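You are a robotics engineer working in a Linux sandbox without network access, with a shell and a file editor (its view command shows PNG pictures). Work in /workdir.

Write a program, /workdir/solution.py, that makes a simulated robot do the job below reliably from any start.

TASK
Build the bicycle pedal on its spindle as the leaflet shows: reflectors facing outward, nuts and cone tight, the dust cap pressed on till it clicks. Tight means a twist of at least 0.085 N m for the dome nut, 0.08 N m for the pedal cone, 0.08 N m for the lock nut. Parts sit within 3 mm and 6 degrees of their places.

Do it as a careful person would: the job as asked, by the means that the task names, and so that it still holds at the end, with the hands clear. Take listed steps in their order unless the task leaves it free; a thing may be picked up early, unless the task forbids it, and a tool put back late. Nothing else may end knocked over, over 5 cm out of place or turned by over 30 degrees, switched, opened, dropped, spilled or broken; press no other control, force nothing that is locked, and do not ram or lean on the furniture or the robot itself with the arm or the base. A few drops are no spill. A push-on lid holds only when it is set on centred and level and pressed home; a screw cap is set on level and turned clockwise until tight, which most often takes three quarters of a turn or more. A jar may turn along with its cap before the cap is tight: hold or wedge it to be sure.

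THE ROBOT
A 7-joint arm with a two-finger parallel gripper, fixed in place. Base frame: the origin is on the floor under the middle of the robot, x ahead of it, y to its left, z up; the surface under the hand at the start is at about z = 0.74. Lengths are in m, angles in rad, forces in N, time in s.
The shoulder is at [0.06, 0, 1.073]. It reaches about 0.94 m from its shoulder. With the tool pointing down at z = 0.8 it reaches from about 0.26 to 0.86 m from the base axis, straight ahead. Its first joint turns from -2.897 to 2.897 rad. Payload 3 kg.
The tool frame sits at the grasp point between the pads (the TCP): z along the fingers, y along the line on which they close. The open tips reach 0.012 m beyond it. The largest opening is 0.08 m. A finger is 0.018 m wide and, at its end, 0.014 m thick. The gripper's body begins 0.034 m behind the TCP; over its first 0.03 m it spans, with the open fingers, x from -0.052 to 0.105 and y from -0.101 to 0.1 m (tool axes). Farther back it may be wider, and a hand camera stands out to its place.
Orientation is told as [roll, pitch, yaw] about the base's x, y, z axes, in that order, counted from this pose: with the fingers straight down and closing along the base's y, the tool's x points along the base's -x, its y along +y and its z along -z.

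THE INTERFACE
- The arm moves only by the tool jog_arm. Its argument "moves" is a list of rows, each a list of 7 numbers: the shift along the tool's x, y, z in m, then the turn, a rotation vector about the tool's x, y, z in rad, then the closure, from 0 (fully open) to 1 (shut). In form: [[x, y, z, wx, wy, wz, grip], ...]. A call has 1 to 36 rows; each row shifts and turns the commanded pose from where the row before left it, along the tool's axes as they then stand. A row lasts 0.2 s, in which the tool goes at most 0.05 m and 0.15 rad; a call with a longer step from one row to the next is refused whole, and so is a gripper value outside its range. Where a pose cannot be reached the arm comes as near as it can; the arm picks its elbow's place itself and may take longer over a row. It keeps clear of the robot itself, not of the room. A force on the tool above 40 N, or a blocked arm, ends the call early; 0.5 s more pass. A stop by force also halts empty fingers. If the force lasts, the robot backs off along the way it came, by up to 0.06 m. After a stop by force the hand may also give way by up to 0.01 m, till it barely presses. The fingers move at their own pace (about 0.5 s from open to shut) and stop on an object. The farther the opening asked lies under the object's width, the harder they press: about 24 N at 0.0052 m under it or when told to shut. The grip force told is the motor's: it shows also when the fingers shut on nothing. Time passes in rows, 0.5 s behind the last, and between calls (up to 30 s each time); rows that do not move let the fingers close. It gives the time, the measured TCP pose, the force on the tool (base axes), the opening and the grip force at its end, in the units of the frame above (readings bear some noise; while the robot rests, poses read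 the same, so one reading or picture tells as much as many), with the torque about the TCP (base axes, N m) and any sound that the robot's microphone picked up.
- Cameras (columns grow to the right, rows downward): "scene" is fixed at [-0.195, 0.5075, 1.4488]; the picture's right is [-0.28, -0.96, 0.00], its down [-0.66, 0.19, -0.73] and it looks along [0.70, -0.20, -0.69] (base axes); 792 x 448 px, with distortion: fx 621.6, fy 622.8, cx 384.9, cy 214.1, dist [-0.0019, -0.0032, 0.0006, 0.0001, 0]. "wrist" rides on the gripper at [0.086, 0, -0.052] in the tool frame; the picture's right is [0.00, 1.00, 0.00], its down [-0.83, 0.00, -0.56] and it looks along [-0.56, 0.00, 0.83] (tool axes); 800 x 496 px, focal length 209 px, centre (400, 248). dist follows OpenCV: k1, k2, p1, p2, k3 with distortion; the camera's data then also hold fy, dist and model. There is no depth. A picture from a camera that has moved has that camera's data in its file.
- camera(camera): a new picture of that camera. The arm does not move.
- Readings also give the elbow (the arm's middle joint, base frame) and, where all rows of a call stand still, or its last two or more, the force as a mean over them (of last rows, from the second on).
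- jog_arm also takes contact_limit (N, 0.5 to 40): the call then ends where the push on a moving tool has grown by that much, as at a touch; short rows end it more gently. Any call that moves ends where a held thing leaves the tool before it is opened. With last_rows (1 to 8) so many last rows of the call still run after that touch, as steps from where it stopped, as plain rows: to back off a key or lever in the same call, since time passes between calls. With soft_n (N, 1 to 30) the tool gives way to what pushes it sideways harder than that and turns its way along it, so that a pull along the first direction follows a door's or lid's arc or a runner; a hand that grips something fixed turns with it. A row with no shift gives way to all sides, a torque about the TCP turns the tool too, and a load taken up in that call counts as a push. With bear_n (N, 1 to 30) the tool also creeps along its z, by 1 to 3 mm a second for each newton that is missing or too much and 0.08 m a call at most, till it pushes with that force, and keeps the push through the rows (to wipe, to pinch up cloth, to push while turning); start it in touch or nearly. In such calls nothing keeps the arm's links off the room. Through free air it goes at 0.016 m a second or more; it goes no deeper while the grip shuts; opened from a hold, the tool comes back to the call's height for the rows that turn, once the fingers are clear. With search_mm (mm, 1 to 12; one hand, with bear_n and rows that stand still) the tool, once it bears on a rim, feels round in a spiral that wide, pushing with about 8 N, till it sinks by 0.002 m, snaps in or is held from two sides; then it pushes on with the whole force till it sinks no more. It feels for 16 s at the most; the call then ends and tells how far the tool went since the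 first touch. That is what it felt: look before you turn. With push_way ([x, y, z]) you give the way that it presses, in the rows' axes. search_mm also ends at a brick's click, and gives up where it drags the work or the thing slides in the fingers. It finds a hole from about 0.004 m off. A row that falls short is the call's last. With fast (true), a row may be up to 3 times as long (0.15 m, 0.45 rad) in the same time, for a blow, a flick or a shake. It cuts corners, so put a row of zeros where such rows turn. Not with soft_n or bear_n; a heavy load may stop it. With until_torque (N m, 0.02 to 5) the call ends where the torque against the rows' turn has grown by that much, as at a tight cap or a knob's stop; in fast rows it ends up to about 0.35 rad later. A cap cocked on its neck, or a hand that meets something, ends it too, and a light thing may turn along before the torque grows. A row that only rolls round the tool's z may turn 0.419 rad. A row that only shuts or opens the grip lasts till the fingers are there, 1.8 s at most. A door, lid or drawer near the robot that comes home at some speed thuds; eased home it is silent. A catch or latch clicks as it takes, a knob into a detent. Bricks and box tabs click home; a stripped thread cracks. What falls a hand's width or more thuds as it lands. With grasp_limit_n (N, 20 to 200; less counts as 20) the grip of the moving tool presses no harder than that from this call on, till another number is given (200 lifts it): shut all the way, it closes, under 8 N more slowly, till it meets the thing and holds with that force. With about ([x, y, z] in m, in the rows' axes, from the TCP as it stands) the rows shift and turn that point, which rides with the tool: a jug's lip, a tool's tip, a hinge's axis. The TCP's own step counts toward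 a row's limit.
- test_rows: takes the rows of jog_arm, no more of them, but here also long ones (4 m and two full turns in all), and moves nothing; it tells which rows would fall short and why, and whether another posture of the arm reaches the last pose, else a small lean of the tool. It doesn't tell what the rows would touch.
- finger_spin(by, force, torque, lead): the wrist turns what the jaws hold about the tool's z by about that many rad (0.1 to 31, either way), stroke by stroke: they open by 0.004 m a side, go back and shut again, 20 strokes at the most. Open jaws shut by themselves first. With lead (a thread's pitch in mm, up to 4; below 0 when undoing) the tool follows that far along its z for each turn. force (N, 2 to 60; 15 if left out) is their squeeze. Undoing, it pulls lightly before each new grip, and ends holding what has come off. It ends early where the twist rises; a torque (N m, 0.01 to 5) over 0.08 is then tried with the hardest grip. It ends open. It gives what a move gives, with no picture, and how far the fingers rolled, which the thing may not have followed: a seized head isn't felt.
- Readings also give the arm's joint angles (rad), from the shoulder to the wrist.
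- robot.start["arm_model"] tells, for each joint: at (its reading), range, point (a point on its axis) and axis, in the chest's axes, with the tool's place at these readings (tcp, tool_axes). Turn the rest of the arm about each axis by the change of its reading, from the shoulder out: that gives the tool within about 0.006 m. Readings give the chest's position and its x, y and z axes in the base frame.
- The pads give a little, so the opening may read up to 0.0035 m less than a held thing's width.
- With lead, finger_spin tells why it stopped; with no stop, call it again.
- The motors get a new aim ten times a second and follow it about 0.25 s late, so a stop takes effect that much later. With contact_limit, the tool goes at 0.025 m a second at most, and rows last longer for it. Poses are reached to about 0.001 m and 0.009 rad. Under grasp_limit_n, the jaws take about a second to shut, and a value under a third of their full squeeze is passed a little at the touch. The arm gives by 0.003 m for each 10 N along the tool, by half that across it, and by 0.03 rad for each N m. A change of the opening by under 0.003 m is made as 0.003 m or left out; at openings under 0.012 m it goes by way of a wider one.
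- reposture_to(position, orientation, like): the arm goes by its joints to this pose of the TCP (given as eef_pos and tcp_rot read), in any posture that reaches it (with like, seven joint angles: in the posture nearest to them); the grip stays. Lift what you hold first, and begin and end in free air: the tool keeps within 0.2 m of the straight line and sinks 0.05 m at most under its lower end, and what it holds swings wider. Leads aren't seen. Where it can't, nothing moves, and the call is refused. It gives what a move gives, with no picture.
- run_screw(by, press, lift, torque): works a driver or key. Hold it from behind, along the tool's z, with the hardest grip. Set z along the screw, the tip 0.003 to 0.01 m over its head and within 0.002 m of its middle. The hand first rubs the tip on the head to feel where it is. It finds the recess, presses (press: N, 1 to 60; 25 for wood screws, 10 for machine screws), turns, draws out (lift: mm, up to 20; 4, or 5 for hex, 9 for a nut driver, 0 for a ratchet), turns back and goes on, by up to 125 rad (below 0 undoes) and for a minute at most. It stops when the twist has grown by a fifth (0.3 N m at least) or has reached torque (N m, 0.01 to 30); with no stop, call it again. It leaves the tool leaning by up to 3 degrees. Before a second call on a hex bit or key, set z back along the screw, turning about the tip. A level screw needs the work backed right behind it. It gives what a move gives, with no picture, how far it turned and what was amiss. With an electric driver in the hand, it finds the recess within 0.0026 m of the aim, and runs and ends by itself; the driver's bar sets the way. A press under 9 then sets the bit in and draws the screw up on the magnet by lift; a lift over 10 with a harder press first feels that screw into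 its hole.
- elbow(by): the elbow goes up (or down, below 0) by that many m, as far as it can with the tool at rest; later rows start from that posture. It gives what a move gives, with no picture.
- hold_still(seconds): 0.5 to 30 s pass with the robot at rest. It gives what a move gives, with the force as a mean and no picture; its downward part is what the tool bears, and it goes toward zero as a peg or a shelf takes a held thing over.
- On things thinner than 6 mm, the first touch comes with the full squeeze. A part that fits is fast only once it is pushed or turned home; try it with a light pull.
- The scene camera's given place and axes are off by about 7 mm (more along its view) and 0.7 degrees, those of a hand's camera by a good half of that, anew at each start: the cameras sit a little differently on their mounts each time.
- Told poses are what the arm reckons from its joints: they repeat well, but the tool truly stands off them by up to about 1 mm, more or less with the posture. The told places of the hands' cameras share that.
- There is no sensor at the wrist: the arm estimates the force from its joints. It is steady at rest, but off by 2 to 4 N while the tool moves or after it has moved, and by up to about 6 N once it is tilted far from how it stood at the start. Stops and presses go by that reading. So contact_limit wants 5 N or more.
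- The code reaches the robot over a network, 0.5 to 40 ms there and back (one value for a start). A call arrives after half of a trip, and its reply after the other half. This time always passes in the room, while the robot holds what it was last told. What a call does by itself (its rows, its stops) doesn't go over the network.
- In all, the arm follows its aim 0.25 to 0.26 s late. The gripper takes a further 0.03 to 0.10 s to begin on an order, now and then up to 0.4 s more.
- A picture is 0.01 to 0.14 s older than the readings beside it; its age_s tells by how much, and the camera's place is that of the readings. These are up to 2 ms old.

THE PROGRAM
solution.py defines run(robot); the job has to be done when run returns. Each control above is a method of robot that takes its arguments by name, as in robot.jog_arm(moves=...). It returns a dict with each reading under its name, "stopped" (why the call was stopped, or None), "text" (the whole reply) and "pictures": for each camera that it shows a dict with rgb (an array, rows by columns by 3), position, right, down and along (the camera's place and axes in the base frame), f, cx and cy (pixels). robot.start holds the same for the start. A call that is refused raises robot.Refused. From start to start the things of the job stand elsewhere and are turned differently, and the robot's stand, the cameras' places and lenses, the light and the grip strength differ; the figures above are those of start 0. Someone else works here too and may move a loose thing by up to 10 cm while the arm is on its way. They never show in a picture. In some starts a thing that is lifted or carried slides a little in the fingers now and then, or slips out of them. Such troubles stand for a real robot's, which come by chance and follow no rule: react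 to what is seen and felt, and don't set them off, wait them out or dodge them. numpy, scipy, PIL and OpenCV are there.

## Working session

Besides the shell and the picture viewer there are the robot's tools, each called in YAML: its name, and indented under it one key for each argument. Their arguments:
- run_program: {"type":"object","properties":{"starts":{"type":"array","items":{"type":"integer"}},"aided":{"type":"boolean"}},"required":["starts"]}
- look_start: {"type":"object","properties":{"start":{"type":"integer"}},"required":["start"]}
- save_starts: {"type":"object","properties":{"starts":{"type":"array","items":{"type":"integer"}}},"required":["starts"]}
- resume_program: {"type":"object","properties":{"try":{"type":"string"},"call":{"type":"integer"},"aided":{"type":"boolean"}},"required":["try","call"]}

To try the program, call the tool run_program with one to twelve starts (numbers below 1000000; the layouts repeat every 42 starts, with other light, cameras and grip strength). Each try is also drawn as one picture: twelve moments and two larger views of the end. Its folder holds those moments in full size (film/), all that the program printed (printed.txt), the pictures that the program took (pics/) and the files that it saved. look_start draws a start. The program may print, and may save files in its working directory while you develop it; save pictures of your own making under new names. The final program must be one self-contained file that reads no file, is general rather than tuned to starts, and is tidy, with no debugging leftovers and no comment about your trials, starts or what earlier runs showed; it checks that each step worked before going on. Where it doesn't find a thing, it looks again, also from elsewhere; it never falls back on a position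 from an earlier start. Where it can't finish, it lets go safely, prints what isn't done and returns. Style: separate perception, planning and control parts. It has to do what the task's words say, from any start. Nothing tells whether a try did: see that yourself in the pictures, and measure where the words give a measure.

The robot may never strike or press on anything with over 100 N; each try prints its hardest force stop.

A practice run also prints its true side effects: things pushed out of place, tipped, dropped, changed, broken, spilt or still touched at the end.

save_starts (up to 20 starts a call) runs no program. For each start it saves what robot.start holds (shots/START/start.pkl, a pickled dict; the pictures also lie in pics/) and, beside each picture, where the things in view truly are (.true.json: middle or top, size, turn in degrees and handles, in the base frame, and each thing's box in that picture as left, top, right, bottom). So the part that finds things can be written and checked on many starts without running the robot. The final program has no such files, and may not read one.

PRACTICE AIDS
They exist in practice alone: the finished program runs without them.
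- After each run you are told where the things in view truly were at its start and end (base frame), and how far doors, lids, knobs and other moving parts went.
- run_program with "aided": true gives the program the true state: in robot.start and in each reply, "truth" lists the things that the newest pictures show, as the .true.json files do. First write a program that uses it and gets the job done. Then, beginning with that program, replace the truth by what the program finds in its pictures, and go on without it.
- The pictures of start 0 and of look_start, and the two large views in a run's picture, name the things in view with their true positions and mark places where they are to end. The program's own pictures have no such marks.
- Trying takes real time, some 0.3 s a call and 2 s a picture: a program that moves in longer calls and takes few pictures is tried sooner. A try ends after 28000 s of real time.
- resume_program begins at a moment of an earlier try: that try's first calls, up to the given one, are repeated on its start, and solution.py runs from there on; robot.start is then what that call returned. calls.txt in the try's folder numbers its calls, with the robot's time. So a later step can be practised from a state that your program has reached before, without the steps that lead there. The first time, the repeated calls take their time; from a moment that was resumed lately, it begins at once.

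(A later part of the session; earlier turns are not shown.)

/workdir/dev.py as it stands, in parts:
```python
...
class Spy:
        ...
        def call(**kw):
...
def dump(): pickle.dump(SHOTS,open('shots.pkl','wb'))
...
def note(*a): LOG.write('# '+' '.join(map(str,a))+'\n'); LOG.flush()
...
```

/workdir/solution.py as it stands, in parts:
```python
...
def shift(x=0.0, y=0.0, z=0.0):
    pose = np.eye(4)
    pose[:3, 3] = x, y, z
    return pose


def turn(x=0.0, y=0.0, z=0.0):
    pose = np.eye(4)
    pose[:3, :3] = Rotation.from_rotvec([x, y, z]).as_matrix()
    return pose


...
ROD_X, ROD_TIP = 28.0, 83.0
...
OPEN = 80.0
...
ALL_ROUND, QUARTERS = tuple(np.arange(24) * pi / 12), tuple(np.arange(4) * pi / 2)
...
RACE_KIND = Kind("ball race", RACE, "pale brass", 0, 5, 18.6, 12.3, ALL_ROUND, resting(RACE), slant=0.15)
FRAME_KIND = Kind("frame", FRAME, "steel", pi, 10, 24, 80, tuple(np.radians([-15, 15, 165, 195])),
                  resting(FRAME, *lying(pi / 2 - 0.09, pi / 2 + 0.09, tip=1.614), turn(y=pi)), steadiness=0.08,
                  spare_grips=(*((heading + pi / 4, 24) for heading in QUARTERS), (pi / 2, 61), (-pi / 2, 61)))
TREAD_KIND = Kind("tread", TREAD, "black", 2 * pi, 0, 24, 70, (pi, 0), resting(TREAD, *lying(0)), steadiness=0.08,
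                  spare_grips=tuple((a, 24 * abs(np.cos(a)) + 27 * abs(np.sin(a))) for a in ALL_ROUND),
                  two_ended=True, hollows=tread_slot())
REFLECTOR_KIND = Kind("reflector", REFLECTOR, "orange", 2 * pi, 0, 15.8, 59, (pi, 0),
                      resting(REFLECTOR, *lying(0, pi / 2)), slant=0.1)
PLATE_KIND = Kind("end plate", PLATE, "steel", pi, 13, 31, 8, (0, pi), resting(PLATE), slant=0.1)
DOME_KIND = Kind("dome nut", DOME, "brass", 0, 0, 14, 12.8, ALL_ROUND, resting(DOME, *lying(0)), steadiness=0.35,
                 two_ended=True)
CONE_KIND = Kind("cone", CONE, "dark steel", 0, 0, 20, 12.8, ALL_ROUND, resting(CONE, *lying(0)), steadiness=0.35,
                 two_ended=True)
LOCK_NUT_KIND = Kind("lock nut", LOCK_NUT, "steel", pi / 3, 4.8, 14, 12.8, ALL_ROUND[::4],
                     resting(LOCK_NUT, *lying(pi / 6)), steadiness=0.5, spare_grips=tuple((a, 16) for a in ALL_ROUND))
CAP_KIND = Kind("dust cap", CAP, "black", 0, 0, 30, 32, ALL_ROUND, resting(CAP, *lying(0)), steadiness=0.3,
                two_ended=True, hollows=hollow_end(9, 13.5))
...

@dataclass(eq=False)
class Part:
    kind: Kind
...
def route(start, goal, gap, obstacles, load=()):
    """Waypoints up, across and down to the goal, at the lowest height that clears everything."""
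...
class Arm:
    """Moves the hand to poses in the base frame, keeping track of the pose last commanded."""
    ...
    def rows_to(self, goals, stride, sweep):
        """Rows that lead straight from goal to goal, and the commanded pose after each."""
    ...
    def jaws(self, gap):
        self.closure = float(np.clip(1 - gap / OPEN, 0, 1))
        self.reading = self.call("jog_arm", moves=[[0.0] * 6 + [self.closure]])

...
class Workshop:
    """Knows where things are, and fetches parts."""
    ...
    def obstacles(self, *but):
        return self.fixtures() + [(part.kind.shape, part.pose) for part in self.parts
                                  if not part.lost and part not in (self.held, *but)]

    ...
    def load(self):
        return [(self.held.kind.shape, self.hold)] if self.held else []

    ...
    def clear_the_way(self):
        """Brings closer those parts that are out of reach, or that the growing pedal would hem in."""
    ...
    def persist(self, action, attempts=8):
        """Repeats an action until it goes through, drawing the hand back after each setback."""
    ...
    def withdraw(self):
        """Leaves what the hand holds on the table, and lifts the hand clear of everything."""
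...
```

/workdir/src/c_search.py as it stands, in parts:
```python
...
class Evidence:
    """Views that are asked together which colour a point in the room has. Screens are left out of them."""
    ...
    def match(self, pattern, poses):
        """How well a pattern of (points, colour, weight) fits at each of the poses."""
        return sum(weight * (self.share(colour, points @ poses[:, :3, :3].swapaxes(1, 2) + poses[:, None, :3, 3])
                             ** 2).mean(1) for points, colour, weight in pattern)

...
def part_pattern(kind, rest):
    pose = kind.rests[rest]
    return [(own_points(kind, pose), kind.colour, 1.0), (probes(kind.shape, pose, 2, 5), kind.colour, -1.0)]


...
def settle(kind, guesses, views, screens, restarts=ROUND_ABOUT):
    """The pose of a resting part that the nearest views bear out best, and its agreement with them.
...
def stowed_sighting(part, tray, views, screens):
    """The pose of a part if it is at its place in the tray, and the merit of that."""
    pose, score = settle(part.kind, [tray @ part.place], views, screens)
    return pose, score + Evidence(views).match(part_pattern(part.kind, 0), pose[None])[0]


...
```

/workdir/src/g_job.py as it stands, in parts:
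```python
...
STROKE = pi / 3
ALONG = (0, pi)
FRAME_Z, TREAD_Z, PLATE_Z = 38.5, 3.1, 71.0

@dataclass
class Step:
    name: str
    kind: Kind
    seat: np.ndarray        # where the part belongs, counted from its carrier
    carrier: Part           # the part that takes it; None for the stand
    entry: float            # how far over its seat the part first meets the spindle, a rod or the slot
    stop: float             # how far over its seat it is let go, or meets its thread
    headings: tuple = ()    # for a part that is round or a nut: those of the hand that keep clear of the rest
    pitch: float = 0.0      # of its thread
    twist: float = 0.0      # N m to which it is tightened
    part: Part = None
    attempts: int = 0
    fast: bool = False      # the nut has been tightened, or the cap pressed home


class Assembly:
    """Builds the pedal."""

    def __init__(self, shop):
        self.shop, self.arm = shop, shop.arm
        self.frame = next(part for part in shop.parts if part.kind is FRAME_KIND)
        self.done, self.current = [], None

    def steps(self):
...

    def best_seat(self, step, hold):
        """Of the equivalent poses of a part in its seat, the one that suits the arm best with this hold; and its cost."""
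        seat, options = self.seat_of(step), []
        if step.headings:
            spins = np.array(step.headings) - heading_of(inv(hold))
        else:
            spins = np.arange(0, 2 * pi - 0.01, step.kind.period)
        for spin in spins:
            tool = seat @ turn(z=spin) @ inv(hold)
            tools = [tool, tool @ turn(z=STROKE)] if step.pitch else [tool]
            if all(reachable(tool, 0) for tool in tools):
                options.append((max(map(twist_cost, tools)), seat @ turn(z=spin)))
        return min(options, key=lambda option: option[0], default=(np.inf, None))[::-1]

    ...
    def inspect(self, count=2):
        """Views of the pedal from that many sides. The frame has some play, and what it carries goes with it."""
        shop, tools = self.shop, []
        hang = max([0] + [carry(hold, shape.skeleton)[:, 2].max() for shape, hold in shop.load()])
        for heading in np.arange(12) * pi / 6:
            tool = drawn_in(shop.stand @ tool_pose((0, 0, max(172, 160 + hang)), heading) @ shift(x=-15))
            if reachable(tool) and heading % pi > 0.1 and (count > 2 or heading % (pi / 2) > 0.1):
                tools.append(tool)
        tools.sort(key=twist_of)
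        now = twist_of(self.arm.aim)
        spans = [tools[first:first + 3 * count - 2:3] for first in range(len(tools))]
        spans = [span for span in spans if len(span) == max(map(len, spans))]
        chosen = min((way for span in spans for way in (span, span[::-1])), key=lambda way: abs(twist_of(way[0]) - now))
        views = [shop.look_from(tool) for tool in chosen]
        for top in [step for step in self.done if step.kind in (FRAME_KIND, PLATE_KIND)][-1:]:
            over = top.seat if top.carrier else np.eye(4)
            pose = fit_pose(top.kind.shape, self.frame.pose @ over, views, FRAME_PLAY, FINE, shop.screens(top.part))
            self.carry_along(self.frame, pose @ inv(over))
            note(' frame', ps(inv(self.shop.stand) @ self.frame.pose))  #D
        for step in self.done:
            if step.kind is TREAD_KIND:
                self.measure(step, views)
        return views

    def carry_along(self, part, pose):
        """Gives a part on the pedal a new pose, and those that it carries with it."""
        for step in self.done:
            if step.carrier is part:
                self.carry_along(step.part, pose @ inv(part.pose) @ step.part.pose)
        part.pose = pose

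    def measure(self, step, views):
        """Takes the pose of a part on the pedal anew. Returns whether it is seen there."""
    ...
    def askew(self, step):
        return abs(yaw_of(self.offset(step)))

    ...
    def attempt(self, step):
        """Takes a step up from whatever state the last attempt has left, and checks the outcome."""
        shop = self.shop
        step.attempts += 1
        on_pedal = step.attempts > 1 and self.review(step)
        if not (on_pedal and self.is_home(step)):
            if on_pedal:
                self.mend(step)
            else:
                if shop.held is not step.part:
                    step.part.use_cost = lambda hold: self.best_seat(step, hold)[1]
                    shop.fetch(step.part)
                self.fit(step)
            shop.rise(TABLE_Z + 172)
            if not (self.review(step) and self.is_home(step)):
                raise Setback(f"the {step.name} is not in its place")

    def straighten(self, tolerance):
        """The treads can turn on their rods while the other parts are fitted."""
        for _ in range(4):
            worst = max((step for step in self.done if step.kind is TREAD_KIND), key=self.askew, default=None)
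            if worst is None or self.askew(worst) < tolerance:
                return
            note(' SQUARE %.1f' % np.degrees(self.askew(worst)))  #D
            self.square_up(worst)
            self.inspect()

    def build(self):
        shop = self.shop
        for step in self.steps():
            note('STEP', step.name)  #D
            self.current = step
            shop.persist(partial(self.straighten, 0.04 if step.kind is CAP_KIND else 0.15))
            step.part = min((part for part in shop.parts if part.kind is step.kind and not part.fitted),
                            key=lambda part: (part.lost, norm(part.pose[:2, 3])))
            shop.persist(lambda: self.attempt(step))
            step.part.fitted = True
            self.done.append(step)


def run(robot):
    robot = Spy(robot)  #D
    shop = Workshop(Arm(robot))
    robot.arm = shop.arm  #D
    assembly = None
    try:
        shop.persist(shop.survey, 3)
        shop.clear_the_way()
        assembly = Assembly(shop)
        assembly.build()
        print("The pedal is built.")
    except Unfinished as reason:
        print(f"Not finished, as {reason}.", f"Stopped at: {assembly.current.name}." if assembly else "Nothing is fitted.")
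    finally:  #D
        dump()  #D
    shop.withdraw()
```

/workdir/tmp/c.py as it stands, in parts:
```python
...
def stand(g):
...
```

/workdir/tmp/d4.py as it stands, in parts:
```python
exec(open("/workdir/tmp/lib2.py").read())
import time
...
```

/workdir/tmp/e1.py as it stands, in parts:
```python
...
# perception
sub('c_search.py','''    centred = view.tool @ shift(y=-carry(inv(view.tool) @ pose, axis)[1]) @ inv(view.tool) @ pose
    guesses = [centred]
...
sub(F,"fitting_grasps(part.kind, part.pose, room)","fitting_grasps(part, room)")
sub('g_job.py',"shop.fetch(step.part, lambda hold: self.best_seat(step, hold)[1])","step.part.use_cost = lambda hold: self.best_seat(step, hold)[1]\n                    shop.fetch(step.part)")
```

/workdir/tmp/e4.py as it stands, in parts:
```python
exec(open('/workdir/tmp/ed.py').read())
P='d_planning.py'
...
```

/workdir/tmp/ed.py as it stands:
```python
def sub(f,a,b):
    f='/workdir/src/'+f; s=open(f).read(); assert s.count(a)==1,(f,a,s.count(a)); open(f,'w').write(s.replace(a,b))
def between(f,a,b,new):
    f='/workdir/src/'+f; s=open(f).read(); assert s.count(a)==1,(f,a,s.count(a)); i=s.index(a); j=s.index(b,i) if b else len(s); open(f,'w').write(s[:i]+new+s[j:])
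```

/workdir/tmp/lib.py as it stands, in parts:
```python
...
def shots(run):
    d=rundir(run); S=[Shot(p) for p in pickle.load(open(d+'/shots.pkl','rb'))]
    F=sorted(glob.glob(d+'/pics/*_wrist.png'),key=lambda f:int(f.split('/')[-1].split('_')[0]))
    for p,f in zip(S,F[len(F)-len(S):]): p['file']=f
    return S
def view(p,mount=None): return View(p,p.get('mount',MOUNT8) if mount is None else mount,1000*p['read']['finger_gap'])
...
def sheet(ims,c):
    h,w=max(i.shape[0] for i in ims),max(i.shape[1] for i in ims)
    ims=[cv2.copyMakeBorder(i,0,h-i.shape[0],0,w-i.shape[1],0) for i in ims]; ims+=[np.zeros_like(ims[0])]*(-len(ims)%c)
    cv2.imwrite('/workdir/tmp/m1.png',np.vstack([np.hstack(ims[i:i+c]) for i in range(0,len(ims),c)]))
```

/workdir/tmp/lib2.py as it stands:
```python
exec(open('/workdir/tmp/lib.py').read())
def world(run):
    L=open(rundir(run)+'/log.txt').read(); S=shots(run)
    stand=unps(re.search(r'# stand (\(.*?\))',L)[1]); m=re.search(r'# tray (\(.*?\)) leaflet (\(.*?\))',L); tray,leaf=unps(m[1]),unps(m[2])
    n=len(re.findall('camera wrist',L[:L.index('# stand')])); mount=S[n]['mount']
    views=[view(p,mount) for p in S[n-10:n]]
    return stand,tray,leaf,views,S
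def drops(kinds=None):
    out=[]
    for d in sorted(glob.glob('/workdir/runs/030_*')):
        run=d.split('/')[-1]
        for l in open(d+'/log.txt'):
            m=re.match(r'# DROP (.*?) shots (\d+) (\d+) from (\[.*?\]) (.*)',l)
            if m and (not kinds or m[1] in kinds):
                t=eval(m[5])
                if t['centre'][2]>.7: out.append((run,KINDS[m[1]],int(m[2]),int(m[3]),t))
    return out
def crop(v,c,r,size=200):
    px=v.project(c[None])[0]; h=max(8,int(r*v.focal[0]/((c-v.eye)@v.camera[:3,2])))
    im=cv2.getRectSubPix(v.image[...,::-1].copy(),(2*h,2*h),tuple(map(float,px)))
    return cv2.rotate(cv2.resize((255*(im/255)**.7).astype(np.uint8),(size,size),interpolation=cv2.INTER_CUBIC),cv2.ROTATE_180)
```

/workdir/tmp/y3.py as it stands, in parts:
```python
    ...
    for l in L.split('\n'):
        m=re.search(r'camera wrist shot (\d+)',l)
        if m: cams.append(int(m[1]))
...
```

```bash
cd /workdir; cat > tmp/e5.py <<'EOF'
exec(open('/workdir/tmp/ed.py').read())
sub('c_search.py','''    """The pose of a part if it is at its place in the tray, and the merit of that."""
    pose, score = settle(part.kind, [tray @ part.place], views, screens)
    return pose, score + Evidence(views).match(part_pattern(part.kind, 0), pose[None])[0]
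''','''    """The pose of a part if it is at its place in the tray, and the merit of that. A fair match there is no chance."""
    pose, score = settle(part.kind, [tray @ part.place], views, screens)
    merit = score + Evidence(views).match(part_pattern(part.kind, 0), pose[None])[0]
    return pose, merit + 0.4 * (merit > 0.7)
''')
G='g_job.py'
sub(G,'''@dataclass
class Step:''','''@dataclass(eq=False)
class Step:''')
sub(G,"    carrier: Part           # the part that takes it; None for the stand","    carrier: \"Step\"         # the step whose part takes it; None for the stand")
between(G,'class Assembly:','    def best_seat','''def leaflet_steps():
    sides, turning = (turn(), turn(z=pi)), tuple(heading + STROKE / 2 for heading in ALONG)
    frame = Step("frame", FRAME_KIND, shift(z=FRAME_Z), None, 104.5, 0)
    treads = [Step("tread", TREAD_KIND, side @ shift(ROD_X, 0, TREAD_Z), frame, 80, 0) for side in sides]
    return [
        Step("lower ball race", RACE_KIND, shift(z=36.5), None, 106.5, 75.5, ALL_ROUND),
        frame,
        *treads,
        *(Step("reflector", REFLECTOR_KIND, shift(9.7, 0, 8), tread, 60, 19) for tread in treads),
        Step("end plate", PLATE_KIND, shift(z=PLATE_Z), frame, 33.5, 0),
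        *(Step("dome nut", DOME_KIND, side @ shift(ROD_X, 0, PLATE_Z + 4), frame, 8, 5.5, turning, 0.8, 0.1)
          for side in sides),
        Step("upper ball race", RACE_KIND, shift(z=117.8), None, 25.2, 5, (-0.4, 0, 0.4, pi - 0.4, pi, pi + 0.4)),
        Step("cone", CONE_KIND, shift(z=123.1), None, 20, 4.5, turning, 1.0, 0.12),
        Step("lock nut", LOCK_NUT_KIND, shift(z=133.1), None, 10, 7, ALL_ROUND, 1.0, 0.15),
        Step("dust cap", CAP_KIND, shift(z=75.4), frame, 35, 3.5, ALL_ROUND),
    ]


class Assembly:
    """Builds the pedal."""

    def __init__(self, shop):
        self.shop, self.arm = shop, shop.arm
        self.to_do, self.done = leaflet_steps(), []

    @property
    def frame(self):
        return next(part for part in self.shop.parts if part.kind is FRAME_KIND)

    @property
    def treads(self):
        return [step for step in self.done if step.kind is TREAD_KIND]

    def seat_of(self, step):
        return (self.shop.stand if step.carrier is None else step.carrier.part.pose) @ step.seat

''')
sub(G,'''        for step in self.done:
            if step.kind is TREAD_KIND:
                self.measure(step, views)
''','''        for step in self.treads:
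            self.measure(step, views)
''')
sub(G,"if step.carrier is part:","if step.carrier and step.carrier.part is part:")
sub(G,"worst = max((step for step in self.done if step.kind is TREAD_KIND), key=self.askew, default=None)","worst = max(self.treads, key=self.askew, default=None)")
sub(G,"                    step.part.use_cost = lambda hold: self.best_seat(step, hold)[1]\n","")
between(G,'    def build(self):',None,'''    def build(self):
        shop = self.shop
        while self.to_do:
            step = self.to_do[0]
            note('STEP', step.name)  #D
            shop.persist(partial(self.straighten, 0.04 if step.kind is CAP_KIND else 0.15))
            step.part = min((part for part in shop.parts if part.kind is step.kind and not part.fitted),
                            key=lambda part: (part.lost, norm(part.pose[:2, 3])))
            step.part.use_cost = lambda hold: self.best_seat(step, hold)[1]
            inject(self, step)  #D
            shop.persist(partial(self.attempt, step))
            step.part.fitted = True
            self.done.append(self.to_do.pop(0))

    def faults(self):
        return ([f"the {step.name} is not fitted" for step in self.to_do]
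                + [f"a tread stands {np.degrees(self.askew(step)):.0f} degrees askew"
                   for step in self.treads if self.askew(step) > np.radians(6)])


def run(robot):
    robot = Spy(robot)  #D
    shop = Workshop(Arm(robot))
    robot.arm = shop.arm  #D
    assembly = Assembly(shop)
    try:
        shop.persist(shop.survey, 3)
        shop.clear_the_way()
        assembly.build()
    except Unfinished as reason:
        print(f"Stopped, as {reason}.")
    finally:  #D
        dump()  #D
    shop.withdraw()
    faults = assembly.faults()
    print(f"Not done: {'; '.join(faults)}." if faults else "The pedal is built.")
''')
EOF
python3 tmp/e5.py; cat >> dev.py <<'EOF'
DROPS=0
def inject(asm,step):
    """practice only: let go of the part somewhere early on its way"""
    shop,arm=asm.shop,asm.arm
    rng=np.random.default_rng(int(abs(shop.stand[0,3]))*100+len(asm.done))
    if rng.random()>DROPS*(1.3 if step.kind.tall else .8)/13: return
    def travel(goal):
        if not (shop.held is step.part and norm((goal-shop.stand)[:2,3])<60): return Workshop.travel(shop,goal)
        del shop.travel
        rows,poses=arm.rows_to(route(arm.aim,goal,arm.gap,shop.obstacles(),shop.load()),40,.14)
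        k=int(rng.integers(0,min(12,max(1,len(rows)-3)))); rows=[[0.]*6+[1.]]*2+rows[:k+2]
        rows=[r[:6]+[1-(arm.gap+12)/OPEN if i>=k else 1.] for i,r in enumerate(rows)]
        arm.reading=arm.call('jog_arm',moves=rows); arm.aim=arm.measured; arm.jaws(0)
        note('INJECTED',step.name,k,arm.aim[:3,3].round()); raise Dropped
    shop.travel=travel
EOF
sh mk.sh; python3 -c "import solution"; sed -i 's/^DROPS=0/DROPS=4/' solution.py; grep -n "^DROPS" solution.py; cp -r src src_033
```

```text
2246:DROPS=4
```

run_program:
  starts: [19,20,21,22,24,25,26,28]
  aided: true

```text
start 19: the program ran to its end; ended at 1901 s after 791 calls; force stops 0; side effects: none; picture: runs/033_start19/film.png
truly, at the start (base frame, m): pedal ball race middle [0.443, 0.473, 0.762], turned -41.0 degrees; pedal ball race middle [0.479, 0.525, 0.762], turned -41.0 degrees; pedal frame middle [0.393, 0.739, 0.782], turned 124.0 degrees; rubber tread middle [0.344, 0.457, 0.774], turned 157.0 degrees; pedal reflector middle [0.388, 0.603, 0.779], turned 139.0 degrees; rubber tread middle [0.173, 0.751, 0.774], turned 136.0 degrees; pedal reflector middle [0.426, 0.571, 0.779], turned -41.0 degrees; end plate middle [0.372, 0.531, 0.764], turned -41.0 degrees; dome nut middle [0.197, 0.681, 0.747], turned -65.0 degrees; dome nut middle [0.223, 0.729, 0.747], turned -169.0 degrees; pedal cone middle [0.485, 0.609, 0.745], turned 103.0 degrees; lock nut middle [0.36, 0.416, 0.744], turned -39.0 degrees; dust cap middle [0.224, 0.792, 0.757], turned -141.0 degrees; pedal parts board middle [0.415, 0.535, 0.753], turned -41.0 degrees
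truly, at the end (base frame, m): pedal frame middle [0.324, 0.678, 0.821], turned 135.0 degrees; rubber tread middle [0.304, 0.698, 0.816], turned 137.0 degrees; rubber tread middle [0.345, 0.657, 0.816], turned -43.0 degrees; pedal reflector middle [0.297, 0.705, 0.819], turned 137.0 degrees; end plate middle [0.325, 0.678, 0.852], turned -45.0 degrees; dome nut middle [0.305, 0.698, 0.861], turned -106.0 degrees; dome nut middle [0.344, 0.658, 0.861], turned 116.0 degrees; dust cap middle [0.324, 0.678, 0.872], turned -168.0 degrees; pedal parts board middle [0.414, 0.535, 0.753], turned -41.0 degrees; pedal leaflet middle [0.596, 0.859, 0.873], turned -45.0 degrees
Setback: the dust cap is not where it was.
Setback: the part has left the fingers.
Setback: the part has left the fingers.
The pedal is built.

start 20: the program ran to its end; ended at 1875 s after 816 calls; force stops 0; side effects: none; picture: runs/033_start20/film.png
truly, at the start (base frame, m): pedal ball race middle [0.505, 0.092, 0.762], turned -114.0 degrees; pedal ball race middle [0.565, 0.073, 0.762], turned -114.0 degrees; pedal frame middle [0.459, 0.453, 0.782], turned -136.0 degrees; rubber tread middle [0.71, 0.29, 0.774], turned -95.0 degrees; pedal reflector middle [0.614, 0.183, 0.779], turned 66.0 degrees; rubber tread middle [0.712, 0.367, 0.774], turned 145.0 degrees; pedal reflector middle [0.593, 0.137, 0.779], turned -114.0 degrees; end plate middle [0.54, 0.177, 0.764], turned -114.0 degrees; dome nut middle [0.686, 0.145, 0.747], turned -171.0 degrees; dome nut middle [0.838, 0.096, 0.747], turned 173.0 degrees; pedal cone middle [0.481, 0.313, 0.745], turned 152.0 degrees; lock nut middle [0.734, 0.201, 0.744], turned 93.0 degrees; dust cap middle [0.45, 0.573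, 0.757], turned 177.0 degrees
truly, at the end (base frame, m): pedal frame middle [0.609, 0.35, 0.821], turned 90.0 degrees; rubber tread middle [0.609, 0.379, 0.816], turned 91.0 degrees; rubber tread middle [0.609, 0.321, 0.816], turned -92.0 degrees; pedal reflector middle [0.567, 0.449, 0.743], turned -142.0 degrees; end plate middle [0.608, 0.35, 0.852], turned -90.0 degrees; dome nut middle [0.609, 0.378, 0.861], turned -146.0 degrees; dome nut middle [0.608, 0.322, 0.861], turned -149.0 degrees; dust cap middle [0.609, 0.35, 0.872], turned 149.0 degrees; pedal leaflet middle [0.86, 0.441, 0.873], turned -93.0 degrees; pedal parts board middle [0.555, 0.138, 0.753], turned -114.0 degrees
Setback: the part has left the fingers.
Setback: the part has left the fingers.
Setback: the part has left the fingers.
Setback: the jaws closed to 0.0 mm on the dome nut.
Setback: the dome nut is not where it was.
Setback: the part has left the fingers.
The pedal is built.

start 21: the program crashed; ended at 151 s after 65 calls; force stops 0; side effects: none; picture: runs/033_start21/film.png
truly, at the start (base frame, m): pedal ball race middle [0.632, 0.473, 0.762], turned -44.0 degrees; pedal ball race middle [0.67, 0.524, 0.762], turned -44.0 degrees; pedal frame middle [0.465, 0.688, 0.782], turned -107.0 degrees; rubber tread middle [0.241, 0.77, 0.774], turned -120.0 degrees; pedal reflector middle [0.584, 0.607, 0.779], turned 136.0 degrees; rubber tread middle [0.497, 0.43, 0.774], turned 168.0 degrees; pedal reflector middle [0.62, 0.572, 0.779], turned -44.0 degrees; end plate middle [0.564, 0.536, 0.764], turned -44.0 degrees; dome nut middle [0.375, 0.55, 0.747], turned 106.0 degrees; dome nut middle [0.476, 0.342, 0.747], turned -158.0 degrees; pedal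 cone middle [0.342, 0.433, 0.745], turned -88.0 degrees; lock nut middle [0.535, 0.39, 0.744], turned -45.0 degrees; dust cap middle [0.214, 0.661, 0.757], turned -37.0 degrees
truly, at the end (base frame, m): pedal ball race middle [0.632, 0.473, 0.762], turned -44.0 degrees; pedal ball race middle [0.67, 0.524, 0.762], turned -44.0 degrees; pedal frame middle [0.465, 0.688, 0.782], turned -107.0 degrees; rubber tread middle [0.241, 0.77, 0.774], turned -120.0 degrees; pedal reflector middle [0.584, 0.607, 0.779], turned 136.0 degrees; rubber tread middle [0.497, 0.43, 0.774], turned 168.0 degrees; pedal reflector middle [0.62, 0.572, 0.779], turned -44.0 degrees; end plate middle [0.564, 0.536, 0.764], turned -44.0 degrees; dome nut middle [0.265, 0.531, 0.747], turned 163.0 degrees; dome nut middle [0.476, 0.342, 0.747], turned -158.0 degrees; pedal cone middle [0.342, 0.433, 0.745], turned -88.0 degrees; lock nut middle [0.535, 0.39, 0.744], turned -45.0 degrees; dust cap middle [0.214, 0.661, 0.757], turned -37.0 degrees; pedal parts board middle [0.606, 0.537, 0.753], turned -44.0 degrees
Traceback (most recent call last):
  File "solution.py", line 2208, in run
    shop.clear_the_way()
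    ~~~~~~~~~~~~~~~~~~^^
  File "solution.py", line 1859, in clear_the_way
    self.persist(lambda: attempt(part))
    ~~~~~~~~~~~~^^^^^^^^^^^^^^^^^^^^^^^
  File "solution.py", line 1867, in persist
    return action()
  File "solution.py", line 1859, in <lambda>
    self.persist(lambda: attempt(part))
                         ~~~~~~~^^^^^^
  File "solution.py", line 1855, in attempt
    self.bring_closer(part)
    ~~~~~~~~~~~~~~~~~^^^^^^
  File "solution.py", line 1826, in bring_closer
    self.pick(part, plan)
    ~~~~~~~~~^^^^^^^^^^^^
  File "solution.py", line 1744, in pick
    grasp, expected = plan(), part.pose
                      ~~~~^^
  File "solution.py", line 1818, in plan
    spots = self.room(part).free_spots(part.pose[:3, 3])
  File "solution.py", line 1263, in free_spots
    spots.append((cost[ring].min() / 50, points[ring][cost[ring].argmin()]))
                  ~~~~~~~~~~~~~~^^
ValueError: zero-size array to reduction operation minimum which has no identity

start 22: the program ran to its end; ended at 2135 s after 930 calls; force stops 0; side effects: none; picture: runs/033_start22/film.png
truly, at the start (base frame, m): pedal ball race middle [0.424, -0.611, 0.762], turned -138.0 degrees; pedal ball race middle [0.471, -0.653, 0.762], turned -138.0 degrees; pedal frame middle [0.657, -0.129, 0.782], turned 122.0 degrees; rubber tread middle [0.89, -0.315, 0.774], turned 115.0 degrees; pedal reflector middle [0.56, -0.573, 0.779], turned 42.0 degrees; rubber tread middle [0.71, -0.354, 0.774], turned -53.0 degrees; pedal reflector middle [0.523, -0.607, 0.779], turned -138.0 degrees; end plate middle [0.491, -0.548, 0.764], turned -138.0 degrees; dome nut middle [0.481, -0.455, 0.747], turned -129.0 degrees; dome nut middle [0.54, -0.2, 0.747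], turned 179.0 degrees; pedal cone middle [0.671, -0.489, 0.745], turned 138.0 degrees; lock nut middle [0.608, -0.627, 0.744], turned -64.0 degrees; dust cap middle [0.507, -0.297, 0.757], turned -144.0 degrees
truly, at the end (base frame, m): pedal frame middle [0.606, -0.395, 0.821], turned 44.0 degrees; rubber tread middle [0.627, -0.374, 0.816], turned 45.0 degrees; pedal reflector middle [0.577, -0.421, 0.819], turned -137.0 degrees; rubber tread middle [0.585, -0.415, 0.816], turned -137.0 degrees; end plate middle [0.606, -0.395, 0.852], turned -135.0 degrees; dome nut middle [0.586, -0.415, 0.861], turned -39.0 degrees; dome nut middle [0.626, -0.376, 0.861], turned -134.0 degrees; dust cap middle [0.606, -0.395, 0.872], turned -144.0 degrees; pedal parts board middle [0.489, -0.59, 0.753], turned -138.0 degrees; pedal leaflet middle [0.877, -0.578, 0.873], turned -134.0 degrees
Setback: the part has left the fingers.
Setback: the part has left the fingers.
Setback: the part has left the fingers.
Setback: the arm does not reach its goal.
Setback: the arm does not reach its goal.
Setback: the reflector is not where it was.
Setback: the jaws closed to 0.0 mm on the reflector.
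Setback: the reflector is not where it was.
Setback: the reflector is not where it was.
Setback: the part has left the fingers.
The pedal is built.

start 24: the program ran to its end; ended at 593 s after 248 calls; force stops 0; side effects: none; picture: runs/033_start24/film.png
truly, at the start (base frame, m): pedal ball race middle [0.459, 0.364, 0.762], turned -28.0 degrees; pedal ball race middle [0.483, 0.423, 0.762], turned -28.0 degrees; pedal frame middle [0.243, 0.34, 0.782], turned 75.0 degrees; rubber tread middle [0.13, 0.679, 0.774], turned -30.0 degrees; pedal reflector middle [0.377, 0.479, 0.779], turned 152.0 degrees; rubber tread middle [0.099, 0.609, 0.774], turned -55.0 degrees; pedal reflector middle [0.421, 0.456, 0.779], turned -28.0 degrees; end plate middle [0.377, 0.406, 0.764], turned -28.0 degrees; dome nut middle [0.318, 0.271, 0.747], turned -159.0 degrees; dome nut middle [0.335, 0.599, 0.747], turned -173.0 degrees; pedal cone middle [0.056, 0.534, 0.745], turned 122.0 degrees; lock nut middle [0.167, 0.543, 0.744], turned 25.0 degrees; dust cap middle [0.213, 0.431, 0.757], turned 145.0 degrees; pedal parts board middle [0.418, 0.418, 0.753], turned -28.0 degrees
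truly, at the end (base frame, m): pedal ball race middle [0.253, 0.536, 0.78], turned -15.0 degrees; pedal ball race middle [0.483, 0.423, 0.762], turned -28.0 degrees; pedal frame middle [0.249, 0.335, 0.782], turned 71.0 degrees; rubber tread middle [0.13, 0.679, 0.774], turned -30.0 degrees; pedal reflector middle [0.377, 0.479, 0.779], turned 152.0 degrees; rubber tread middle [0.099, 0.609, 0.774], turned -55.0 degrees; pedal reflector middle [0.421, 0.456, 0.779], turned -28.0 degrees; end plate middle [0.377, 0.406, 0.764], turned -28.0 degrees; dome nut middle [0.318, 0.271, 0.747], turned -159.0 degrees; dome nut middle [0.335, 0.599, 0.747], turned -173.0 degrees; pedal cone middle [0.056, 0.534, 0.745], turned 122.0 degrees; lock nut middle [-0.074, 0.653, 0.744], turned 133.0 degrees; dust cap middle [0.213, 0.431, 0.757], turned 145.0 degrees; pedal parts board middle [0.418, 0.418, 0.753], turned -28.0 degrees; pedal leaflet middle [0.515, 0.68, 0.873], turned -36.0 degrees
Setback: the part has left the fingers.
Setback: the part has left the fingers.
Setback: the arm does not reach its goal.
Setback: the arm does not reach its goal.
Setback: the arm does not reach its goal.
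Setback: the arm does not reach its goal.
Setback: the arm does not reach its goal.
Setback: the arm does not reach its goal.
Stopped, as there were too many setbacks.
Not done: the frame is not fitted; the tread is not fitted; the tread is not fitted; the reflector is not fitted; the reflector is not fitted; the end plate is not fitted; the dome nut is not fitted; the dome nut is not fitted; the upper ball race is not fitted; the cone is not fitted; the lock nut is not fitted; the dust cap is not fitted.

start 25: the program ran to its end; ended at 1631 s after 651 calls; force stops 0; side effects: none; picture: runs/033_start25/film.png
truly, at the start (base frame, m): pedal ball race middle [0.542, 0.48, 0.762], turned -40.0 degrees; pedal ball race middle [0.577, 0.533, 0.762], turned -40.0 degrees; pedal frame middle [0.219, 0.725, 0.782], turned -61.0 degrees; rubber tread middle [0.022, 0.698, 0.774], turned -147.0 degrees; pedal reflector middle [0.485, 0.61, 0.779], turned 140.0 degrees; rubber tread middle [0.397, 0.673, 0.774], turned 64.0 degrees; pedal reflector middle [0.524, 0.578, 0.779], turned -40.0 degrees; end plate middle [0.471, 0.538, 0.764], turned -40.0 degrees; dome nut middle [0.358, 0.524, 0.747], turned 49.0 degrees; dome nut middle [0.302, 0.5, 0.747], turned -30.0 degrees; pedal cone middle [0.363, 0.318, 0.745], turned -24.0 degrees; lock nut middle [0.299, 0.44, 0.744], turned 52.0 degrees; dust cap middle [0.146, 0.659, 0.757], turned -33.0 degrees; pedal parts board middle [0.513, 0.541, 0.753], turned -40.0 degrees
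truly, at the end (base frame, m): pedal frame middle [0.324, 0.606, 0.821], turned -46.0 degrees; rubber tread middle [0.303, 0.627, 0.816], turned 135.0 degrees; rubber tread middle [0.344, 0.585, 0.816], turned -48.0 degrees; pedal reflector middle [0.35, 0.577, 0.819], turned -48.0 degrees; end plate middle [0.324, 0.606, 0.852], turned -46.0 degrees; dome nut middle [0.305, 0.626, 0.861], turned 51.0 degrees; dome nut middle [0.344, 0.586, 0.861], turned 4.0 degrees; dust cap middle [0.324, 0.606, 0.872], turned -49.0 degrees; pedal parts board middle [0.513, 0.542, 0.753], turned -40.0 degrees; pedal leaflet middle [0.558, 0.827, 0.873], turned -34.0 degrees
Setback: the pictures of the stand do not agree.
Setback: the part has left the fingers.
Setback: the part has left the fingers.
Setback: the part has left the fingers.
The pedal is built.

start 26: the program ran to its end; ended at 690 s after 303 calls; force stops 6, the hardest at 40 N; side effects: none; picture: runs/033_start26/film.png
truly, at the start (base frame, m): pedal ball race middle [0.574, 0.378, 0.762], turned -38.0 degrees; pedal ball race middle [0.608, 0.431, 0.762], turned -38.0 degrees; pedal frame middle [0.262, 0.519, 0.782], turned -178.0 degrees; rubber tread middle [0.284, 0.372, 0.774], turned 84.0 degrees; pedal reflector middle [0.514, 0.506, 0.779], turned 142.0 degrees; rubber tread middle [0.413, 0.378, 0.774], turned -173.0 degrees; pedal reflector middle [0.553, 0.475, 0.779], turned -38.0 degrees; end plate middle [0.501, 0.433, 0.764], turned -38.0 degrees; dome nut middle [0.218, 0.579, 0.747], turned -34.0 degrees; dome nut middle [0.355, 0.612, 0.747], turned -37.0 degrees; pedal cone middle [0.526, 0.306, 0.745], turned 84.0 degrees; lock nut middle [0.405, 0.296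, 0.744], turned -104.0 degrees; dust cap middle [0.103, 0.619, 0.757], turned 157.0 degrees
truly, at the end (base frame, m): pedal ball race middle [0.608, 0.431, 0.762], turned -38.0 degrees; pedal frame middle [0.395, 0.536, 0.821], turned 136.0 degrees; rubber tread middle [0.374, 0.557, 0.816], turned 137.0 degrees; pedal reflector middle [0.525, 0.441, 0.753], turned -40.0 degrees; rubber tread middle [0.416, 0.516, 0.816], turned -50.0 degrees; pedal reflector middle [0.553, 0.475, 0.779], turned -38.0 degrees; end plate middle [0.501, 0.433, 0.764], turned -38.0 degrees; dome nut middle [0.218, 0.579, 0.747], turned -34.0 degrees; dome nut middle [0.297, 0.661, 0.747], turned 151.0 degrees; pedal cone middle [0.526, 0.306, 0.745], turned 84.0 degrees; lock nut middle [0.405, 0.296, 0.744], turned -104.0 degrees; dust cap middle [0.103, 0.619, 0.757], turned 157.0 degrees; pedal parts board middle [0.543, 0.438, 0.753], turned -38.0 degrees; pedal leaflet middle [0.529, 0.804, 0.873], turned -34.0 degrees
Setback: the part has left the fingers.
Setback: the part has left the fingers.
Setback: the part has left the fingers.
Setback: the arm was stopped: stopped in row 17: the force on the tool passed its limit at 40 N (the readings are from after the stop); the commanded pose is now the measured one.
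Setback: the arm was stopped: stopped in row 17: the force on the tool passed its limit at 40 N (the readings are from after the stop); the commanded pose is now the measured one.
Setback: the arm was stopped: stopped in row 17: the force on the tool passed its limit at 40 N (the readings are from after the stop); the commanded pose is now the measured one.
Setback: the arm was stopped: stopped in row 17: the force on the tool passed its limit at 40 N (the readings are from after the stop); the commanded pose is now the measured one.
Setback: the arm does not reach its goal.
Setback: the arm was stopped: stopped in row 17: the force on the tool passed its limit at 40 N (the readings are from after the stop); the commanded pose is now the measured one.
Setback: the arm was stopped: stopped in row 17: the force on the tool passed its limit at 40 N (the readings are from after the stop); the commanded pose is now the measured one.
Stopped, as there were too many setbacks.
Not done: the reflector is not fitted; the reflector is not fitted; the end plate is not fitted; the dome nut is not fitted; the dome nut is not fitted; the upper ball race is not fitted; the cone is not fitted; the lock nut is not fitted; the dust cap is not fitted; a tread stands 6 degrees askew.

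start 28: the program ran to its end; ended at 1694 s after 702 calls; force stops 0; side effects: none; picture: runs/033_start28/film.png
truly, at the start (base frame, m): pedal ball race middle [0.806, -0.065, 0.762], turned -81.0 degrees; pedal ball race middle [0.867, -0.049, 0.762], turned -81.0 degrees; pedal frame middle [0.621, 0.007, 0.782], turned -99.0 degrees; rubber tread middle [0.603, 0.095, 0.774], turned 58.0 degrees; pedal reflector middle [0.848, 0.07, 0.779], turned 99.0 degrees; rubber tread middle [0.761, 0.426, 0.774], turned -123.0 degrees; pedal reflector middle [0.856, 0.02, 0.779], turned -81.0 degrees; end plate middle [0.79, 0.025, 0.764], turned -81.0 degrees; dome nut middle [0.838, 0.261, 0.747], turned 109.0 degrees; dome nut middle [0.681, 0.137, 0.747], turned -112.0 degrees; pedal cone middle [0.877, 0.13, 0.745], turned -145.0 degrees; lock nut middle [0.668, 0.192, 0.744], turned -81.0 degrees; dust cap middle [0.768, 0.332, 0.757], turned -80.0 degrees
truly, at the end (base frame, m): pedal frame middle [0.758, 0.15, 0.821], turned -91.0 degrees; rubber tread middle [0.759, 0.179, 0.816], turned 90.0 degrees; pedal reflector middle [0.759, 0.189, 0.819], turned 90.0 degrees; rubber tread middle [0.758, 0.121, 0.816], turned -91.0 degrees; end plate middle [0.758, 0.15, 0.852], turned -92.0 degrees; dome nut middle [0.757, 0.122, 0.861], turned 175.0 degrees; dome nut middle [0.759, 0.178, 0.861], turned 5.0 degrees; dust cap middle [0.758, 0.15, 0.872], turned -98.0 degrees; pedal parts board middle [0.824, 0.0, 0.753], turned -81.0 degrees; pedal leaflet middle [1.08, 0.093, 0.873], turned -82.0 degrees
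Setback: the part has left the fingers.
Setback: the part has left the fingers.
Setback: the part has left the fingers.
Setback: the part has left the fingers.
The pedal is built.
```

```bash
cd /workdir; F='line\|lowered\|spin\|frame (\|edges\|elbow\|  lead\| tray (\|found\|seen tread'; echo == 20; grep "^#" runs/033_start20/log.txt | grep -v "$F" | sed -n '/STEP reflector/,/STEP end plate/p' | cut -c1-170; echo == 21; grep "^#" runs/033_start21/log.txt | grep -v 'elbow' | cut -c1-150 | tail -16
```

```text
== 20
# STEP reflector
#  confirm reflector (593.11 141.74 749.98 yaw -120.2 tilt -0.3 -0.0) moved 6.1 0.51
#  confirm reflector (593.74 138.38 749.98 yaw -114.9 tilt -0.2 -0.3) moved 3.4 0.68
#   at rest: off [ 0.1 -1. ] change [0.28 0.64 0.  ] [0.4 0.5 0.3] 0.81
#  took reflector gap 15.9 lean 0 twist 51 hold (-0.36 0.15 -51.18 yaw -179.3 tilt -0.2 -0.0)
#   in flight: change [-0.47 -0.03  0.01] [ 0.1 -0.5  0. ] 0.81 0.81 <- 0.76
#  put down reflector (723.77 78.19 739.89 yaw -52.8 tilt 0.1 -0.3) lean -1
#  confirm reflector (724.04 78.62 739.97 yaw -53.5 tilt -0.6 0.8) moved 0.5 0.88
#  confirm reflector (724.10 78.64 739.97 yaw -53.5 tilt -0.6 0.8) moved 0.1 0.86
#   at rest: off [-0.3 -0.2] change [-0.44  0.23  0.  ] [-0.1 -0.2 -0.1] 0.88
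#  took reflector gap 15.4 lean 1 twist -60 hold (0.76 -0.12 -58.81 yaw -0.0 tilt -0.6 0.3)
# INJECTED reflector 10 [676. 209. 969.]
# SETBACK the part has left the fingers [676. 209. 969.]
#  SIGHTING reflector [677. 210. 740.] (696.98 153.35 739.99 yaw 158.9 tilt 0.3 -0.1) 1.30
#  confirm reflector (696.92 153.10 739.98 yaw 160.3 tilt 0.4 -0.2) moved 0.3 0.68
#  confirm reflector (696.97 152.86 739.98 yaw 161.3 tilt 0.4 -0.1) moved 0.2 0.67
#   at rest: off [-0.6 -0. ] change [ 0.19 -0.24 -0.  ] [0.3 0.2 2.4] 0.69
#  took reflector gap 15.4 lean 0 twist 148 hold (0.36 -0.18 -58.95 yaw 2.7 tilt -0.2 0.1)
#   in flight: change [-0.61 -0.16  0.29] [ 0.1 -0.6  0.9] 0.68 0.67 <- 0.57
#   in flight: change [-1.78  0.15 -0.07] [-0.1 -1.8  0.6] 0.75 0.66 <- 0.61
#   in flight: change [-1.8   0.08 -0.14] [-0.1 -1.8  0.4] 0.78 0.73 <- 0.60
#   in flight: change [-2.04 -0.07 -0.24] [ 0.  -2.   0.3] 0.74 0.68 <- 0.62
#   in flight: change [-5.    0.14  1.01] [-0.  -5.1 -0.5] 0.72 0.58 <- 0.43
#   in flight: change [-2.92 -0.02 -0.75] [-0.  -2.8  0.3] 0.74 0.65 <- 0.46
#   orange [0. 0.] [0. 0. 0. 0. 0. 0. 0.]
#  seen reflector (0.00 0.00 0.00 yaw 0.0 tilt 0.0 -0.0) 0.00
#   orange [0.   0.   0.48] [0. 0. 0. 0. 0. 0. 0.]
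#  seen reflector (0.00 -0.00 0.00 yaw 0.0 tilt 0.0 -0.0) 0.63
# STEP reflector
#  confirm reflector (612.09 181.22 749.96 yaw 66.5 tilt 0.0 -0.5) moved 0.3 0.77
#  confirm reflector (612.50 181.96 749.93 yaw 66.3 tilt -0.3 -1.4) moved 0.8 0.72
#   at rest: off [-0.1  0.8] change [ 0.52  0.32 -0.01] [-0.8  0.5  1.9] 0.77
#  took reflector gap 15.9 lean 1 twist 48 hold (-0.45 0.77 -51.30 yaw 1.5 tilt 0.9 -0.7)
#   in flight: change [-0.2  -0.06  0.12] [ 0.1 -0.2  0.8] 0.78 0.78 <- 0.73
#  put down reflector (453.87 232.29 739.98 yaw -28.2 tilt -0.6 -0.3) lean 1
#  confirm reflector (452.96 232.57 740.00 yaw -28.2 tilt -0.2 -0.1) moved 0.9 0.90
#  confirm reflector (453.11 232.61 740.00 yaw -28.3 tilt -0.2 -0.1) moved 0.2 0.82
#   at rest: off [-0.4  0.1] change [ 0.27  0.16 -0.  ] [ 0.5  1.  -0.4] 0.79
#  took reflector gap 15.4 lean -0 twist 121 hold (0.17 0.33 -58.66 yaw 179.3 tilt -1.2 -0.2)
#   in flight: change [ 0.16 -0.03  0.07] [ 0.   0.2 -0.2] 0.75 0.75 <- 0.74
#   orange [1.   0.93] [0.93 0.95 0.65 0.22 0.   0.   0.  ]
#  seen reflector (0.00 -0.00 0.00 yaw 0.0 tilt 0.0 -0.0) 1.30
# STEP end plate
== 21
#   lead lock nut 0 0.12 [ -64. 1156.  756.] tilt 11 0.73 0.76
#   lead lock nut 1 0.12 [ -69. 1153.  755.] tilt 89 0.63 0.61
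#   lead lock nut 1 0.12 [ -87. 1196.  744.] tilt 62 0.62 0.57
#  SIGHTING lock nut [ -63. 1150.  740.] (-91.60 1221.15 738.40 yaw 57.4 tilt -0.7 11.2) 1.42
#  tray (564.51 536.90 739.98 yaw -43.7 tilt 0.0 -0.0) ball race False 0.64
#  tray (564.51 536.90 739.98 yaw -43.7 tilt 0.0 -0.0) ball race False 0.70
#  tray (564.51 536.90 739.98 yaw -43.7 tilt 0.0 -0.0) reflector False 0.00
#  tray (564.51 536.90 739.98 yaw -43.7 tilt 0.0 -0.0) reflector False 0.00
#  tray (564.51 536.90 739.98 yaw -43.7 tilt 0.0 -0.0) end plate False 0.87
#   lead lock nut 0 0 [ -93. 1207.  744.] tilt 0 0.71 0.65
#   lead lock nut 1 0 [ -78. 1187.  747.] tilt 90 0.24 0.51
#   lead lock nut 0 0.12 [ -96. 1216.  744.] tilt 11 0.75 0.00
#   lead lock nut 0 0.12 [-107. 1242.  738.] tilt 10 0.74 0.00
#   lead lock nut 0 0.12 [ -61. 1153.  757.] tilt 11 0.73 0.77
#   lead lock nut 1 0.12 [ -89. 1201.  743.] tilt 65 0.63 0.56
#  SIGHTING lock nut [ -92. 1222.  740.] (-61.19 1152.54 752.64 yaw -62.3 tilt -0.9 10.7) 1.38
```

```bash
cd /workdir; grep -n "" runs/033_start20/log.txt | sed -n '/SIGHTING reflector/,/STEP reflector/p' | grep "camera\|lowered\|SIGHT\|took" | cut -c1-120 | awk '{printf "%s | ", $0} END{print ""}' | sed 's/camera wrist //g; s/[0-9]*:[0-9]* shot/s/g' | cut -c1-2500; python3 - <<'EOF'
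exec(open('/workdir/tmp/lib2.py').read())
S=shots('033_start20'); L=open('runs/033_start20/log.txt').read(); i=L.index('SIGHTING reflector'); n=int(re.findall(r'shot (\d+)',L[:i])[-1])
for k in (n,n+3,n+4,n+9): print(k,[(t['centre'],t['yaw'],t['tilt']) for t in S[k]['truth'] if 'refl' in t['name'] or 'tread' in t['name']])
ims=[]
for k in range(n-2,n+15):
    v=view(S[k]); c=[1000*np.array(t['centre']) for t in S[k]['truth'] if 'refl' in t['name']]; c=min(c,key=lambda c:norm(c-v.eye)) if c and k<n+10 else np.array([609,379,830.])
    im=crop(v,c,50,260); cv2.putText(im,str(k),(4,16),0,.55,(0,255,255),2); ims.append(im)
sheet(ims,6)
EOF
```

```text
406:#  SIGHTING reflector [677. 210. 740.] (696.98 153.35 739.99 yaw 158.9 tilt 0.3 -0.1) 1.30 | s 74 | s 75 | s 76 | 419:#  took reflector gap 15.4 lean 0 twist 148 hold (0.36 -0.18 -58.95 yaw 2.7 tilt -0.2 0.1) | s 77 | 429:#   lowered to [ 0.19  0.83 59.5 ] [1.5 0.4 1.2] True | 431:#   lowered to [9.00e-02 3.00e-02 5.92e+01] [0.9 0.9 0.4] True | s 78 | 440:#   lowered to [ 0.21  1.73 58.9 ] [-0.3  0.   4.6] True | s 79 | 449:#   lowered to [ 0.77  1.39 58.66] [-0.1  0.   4.3] True | s 80 | 458:#   lowered to [ 0.84  0.97 58.63] [-0.8 -0.7  3.4] True | s 81 | 467:#   lowered to [ 1.46  0.58 56.2 ] [-0.7  1.2  2.7] True | 469:#   lowered to [ 1.66e+00 -4.00e-02  5.55e+01] [-0.1 -1.6  6.1] True | s 82 | 478:#   lowered to [-0.17  2.3  18.21] [1.1 1.6 4.4] False | s 83 | s 84 | s 85 | s 86 | s 87 | 
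73 [([0.609, 0.38, 0.816], 90.0, 0), ([0.613, 0.183, 0.779], 66.0, 0), ([0.607, 0.321, 0.816], -93.0, 0), ([0.699, 0.152, 0.77], -19.0, 0)]
76 [([0.609, 0.38, 0.816], 90.0, 0), ([0.613, 0.183, 0.779], 66.0, 0), ([0.607, 0.321, 0.816], -93.0, 0), ([0.699, 0.152, 0.77], -19.0, 1)]
77 [([0.609, 0.38, 0.816], 90.0, 0), ([0.613, 0.183, 0.779], 66.0, 0), ([0.607, 0.321, 0.816], -93.0, 0), ([0.609, 0.386, 0.889], -93.0, 1)]
82 [([0.609, 0.379, 0.815], 89.0, 1), ([0.613, 0.183, 0.779], 66.0, 0), ([0.607, 0.32, 0.817], -93.0, 1), ([0.61, 0.388, 0.878], -91.0, 4)]
```

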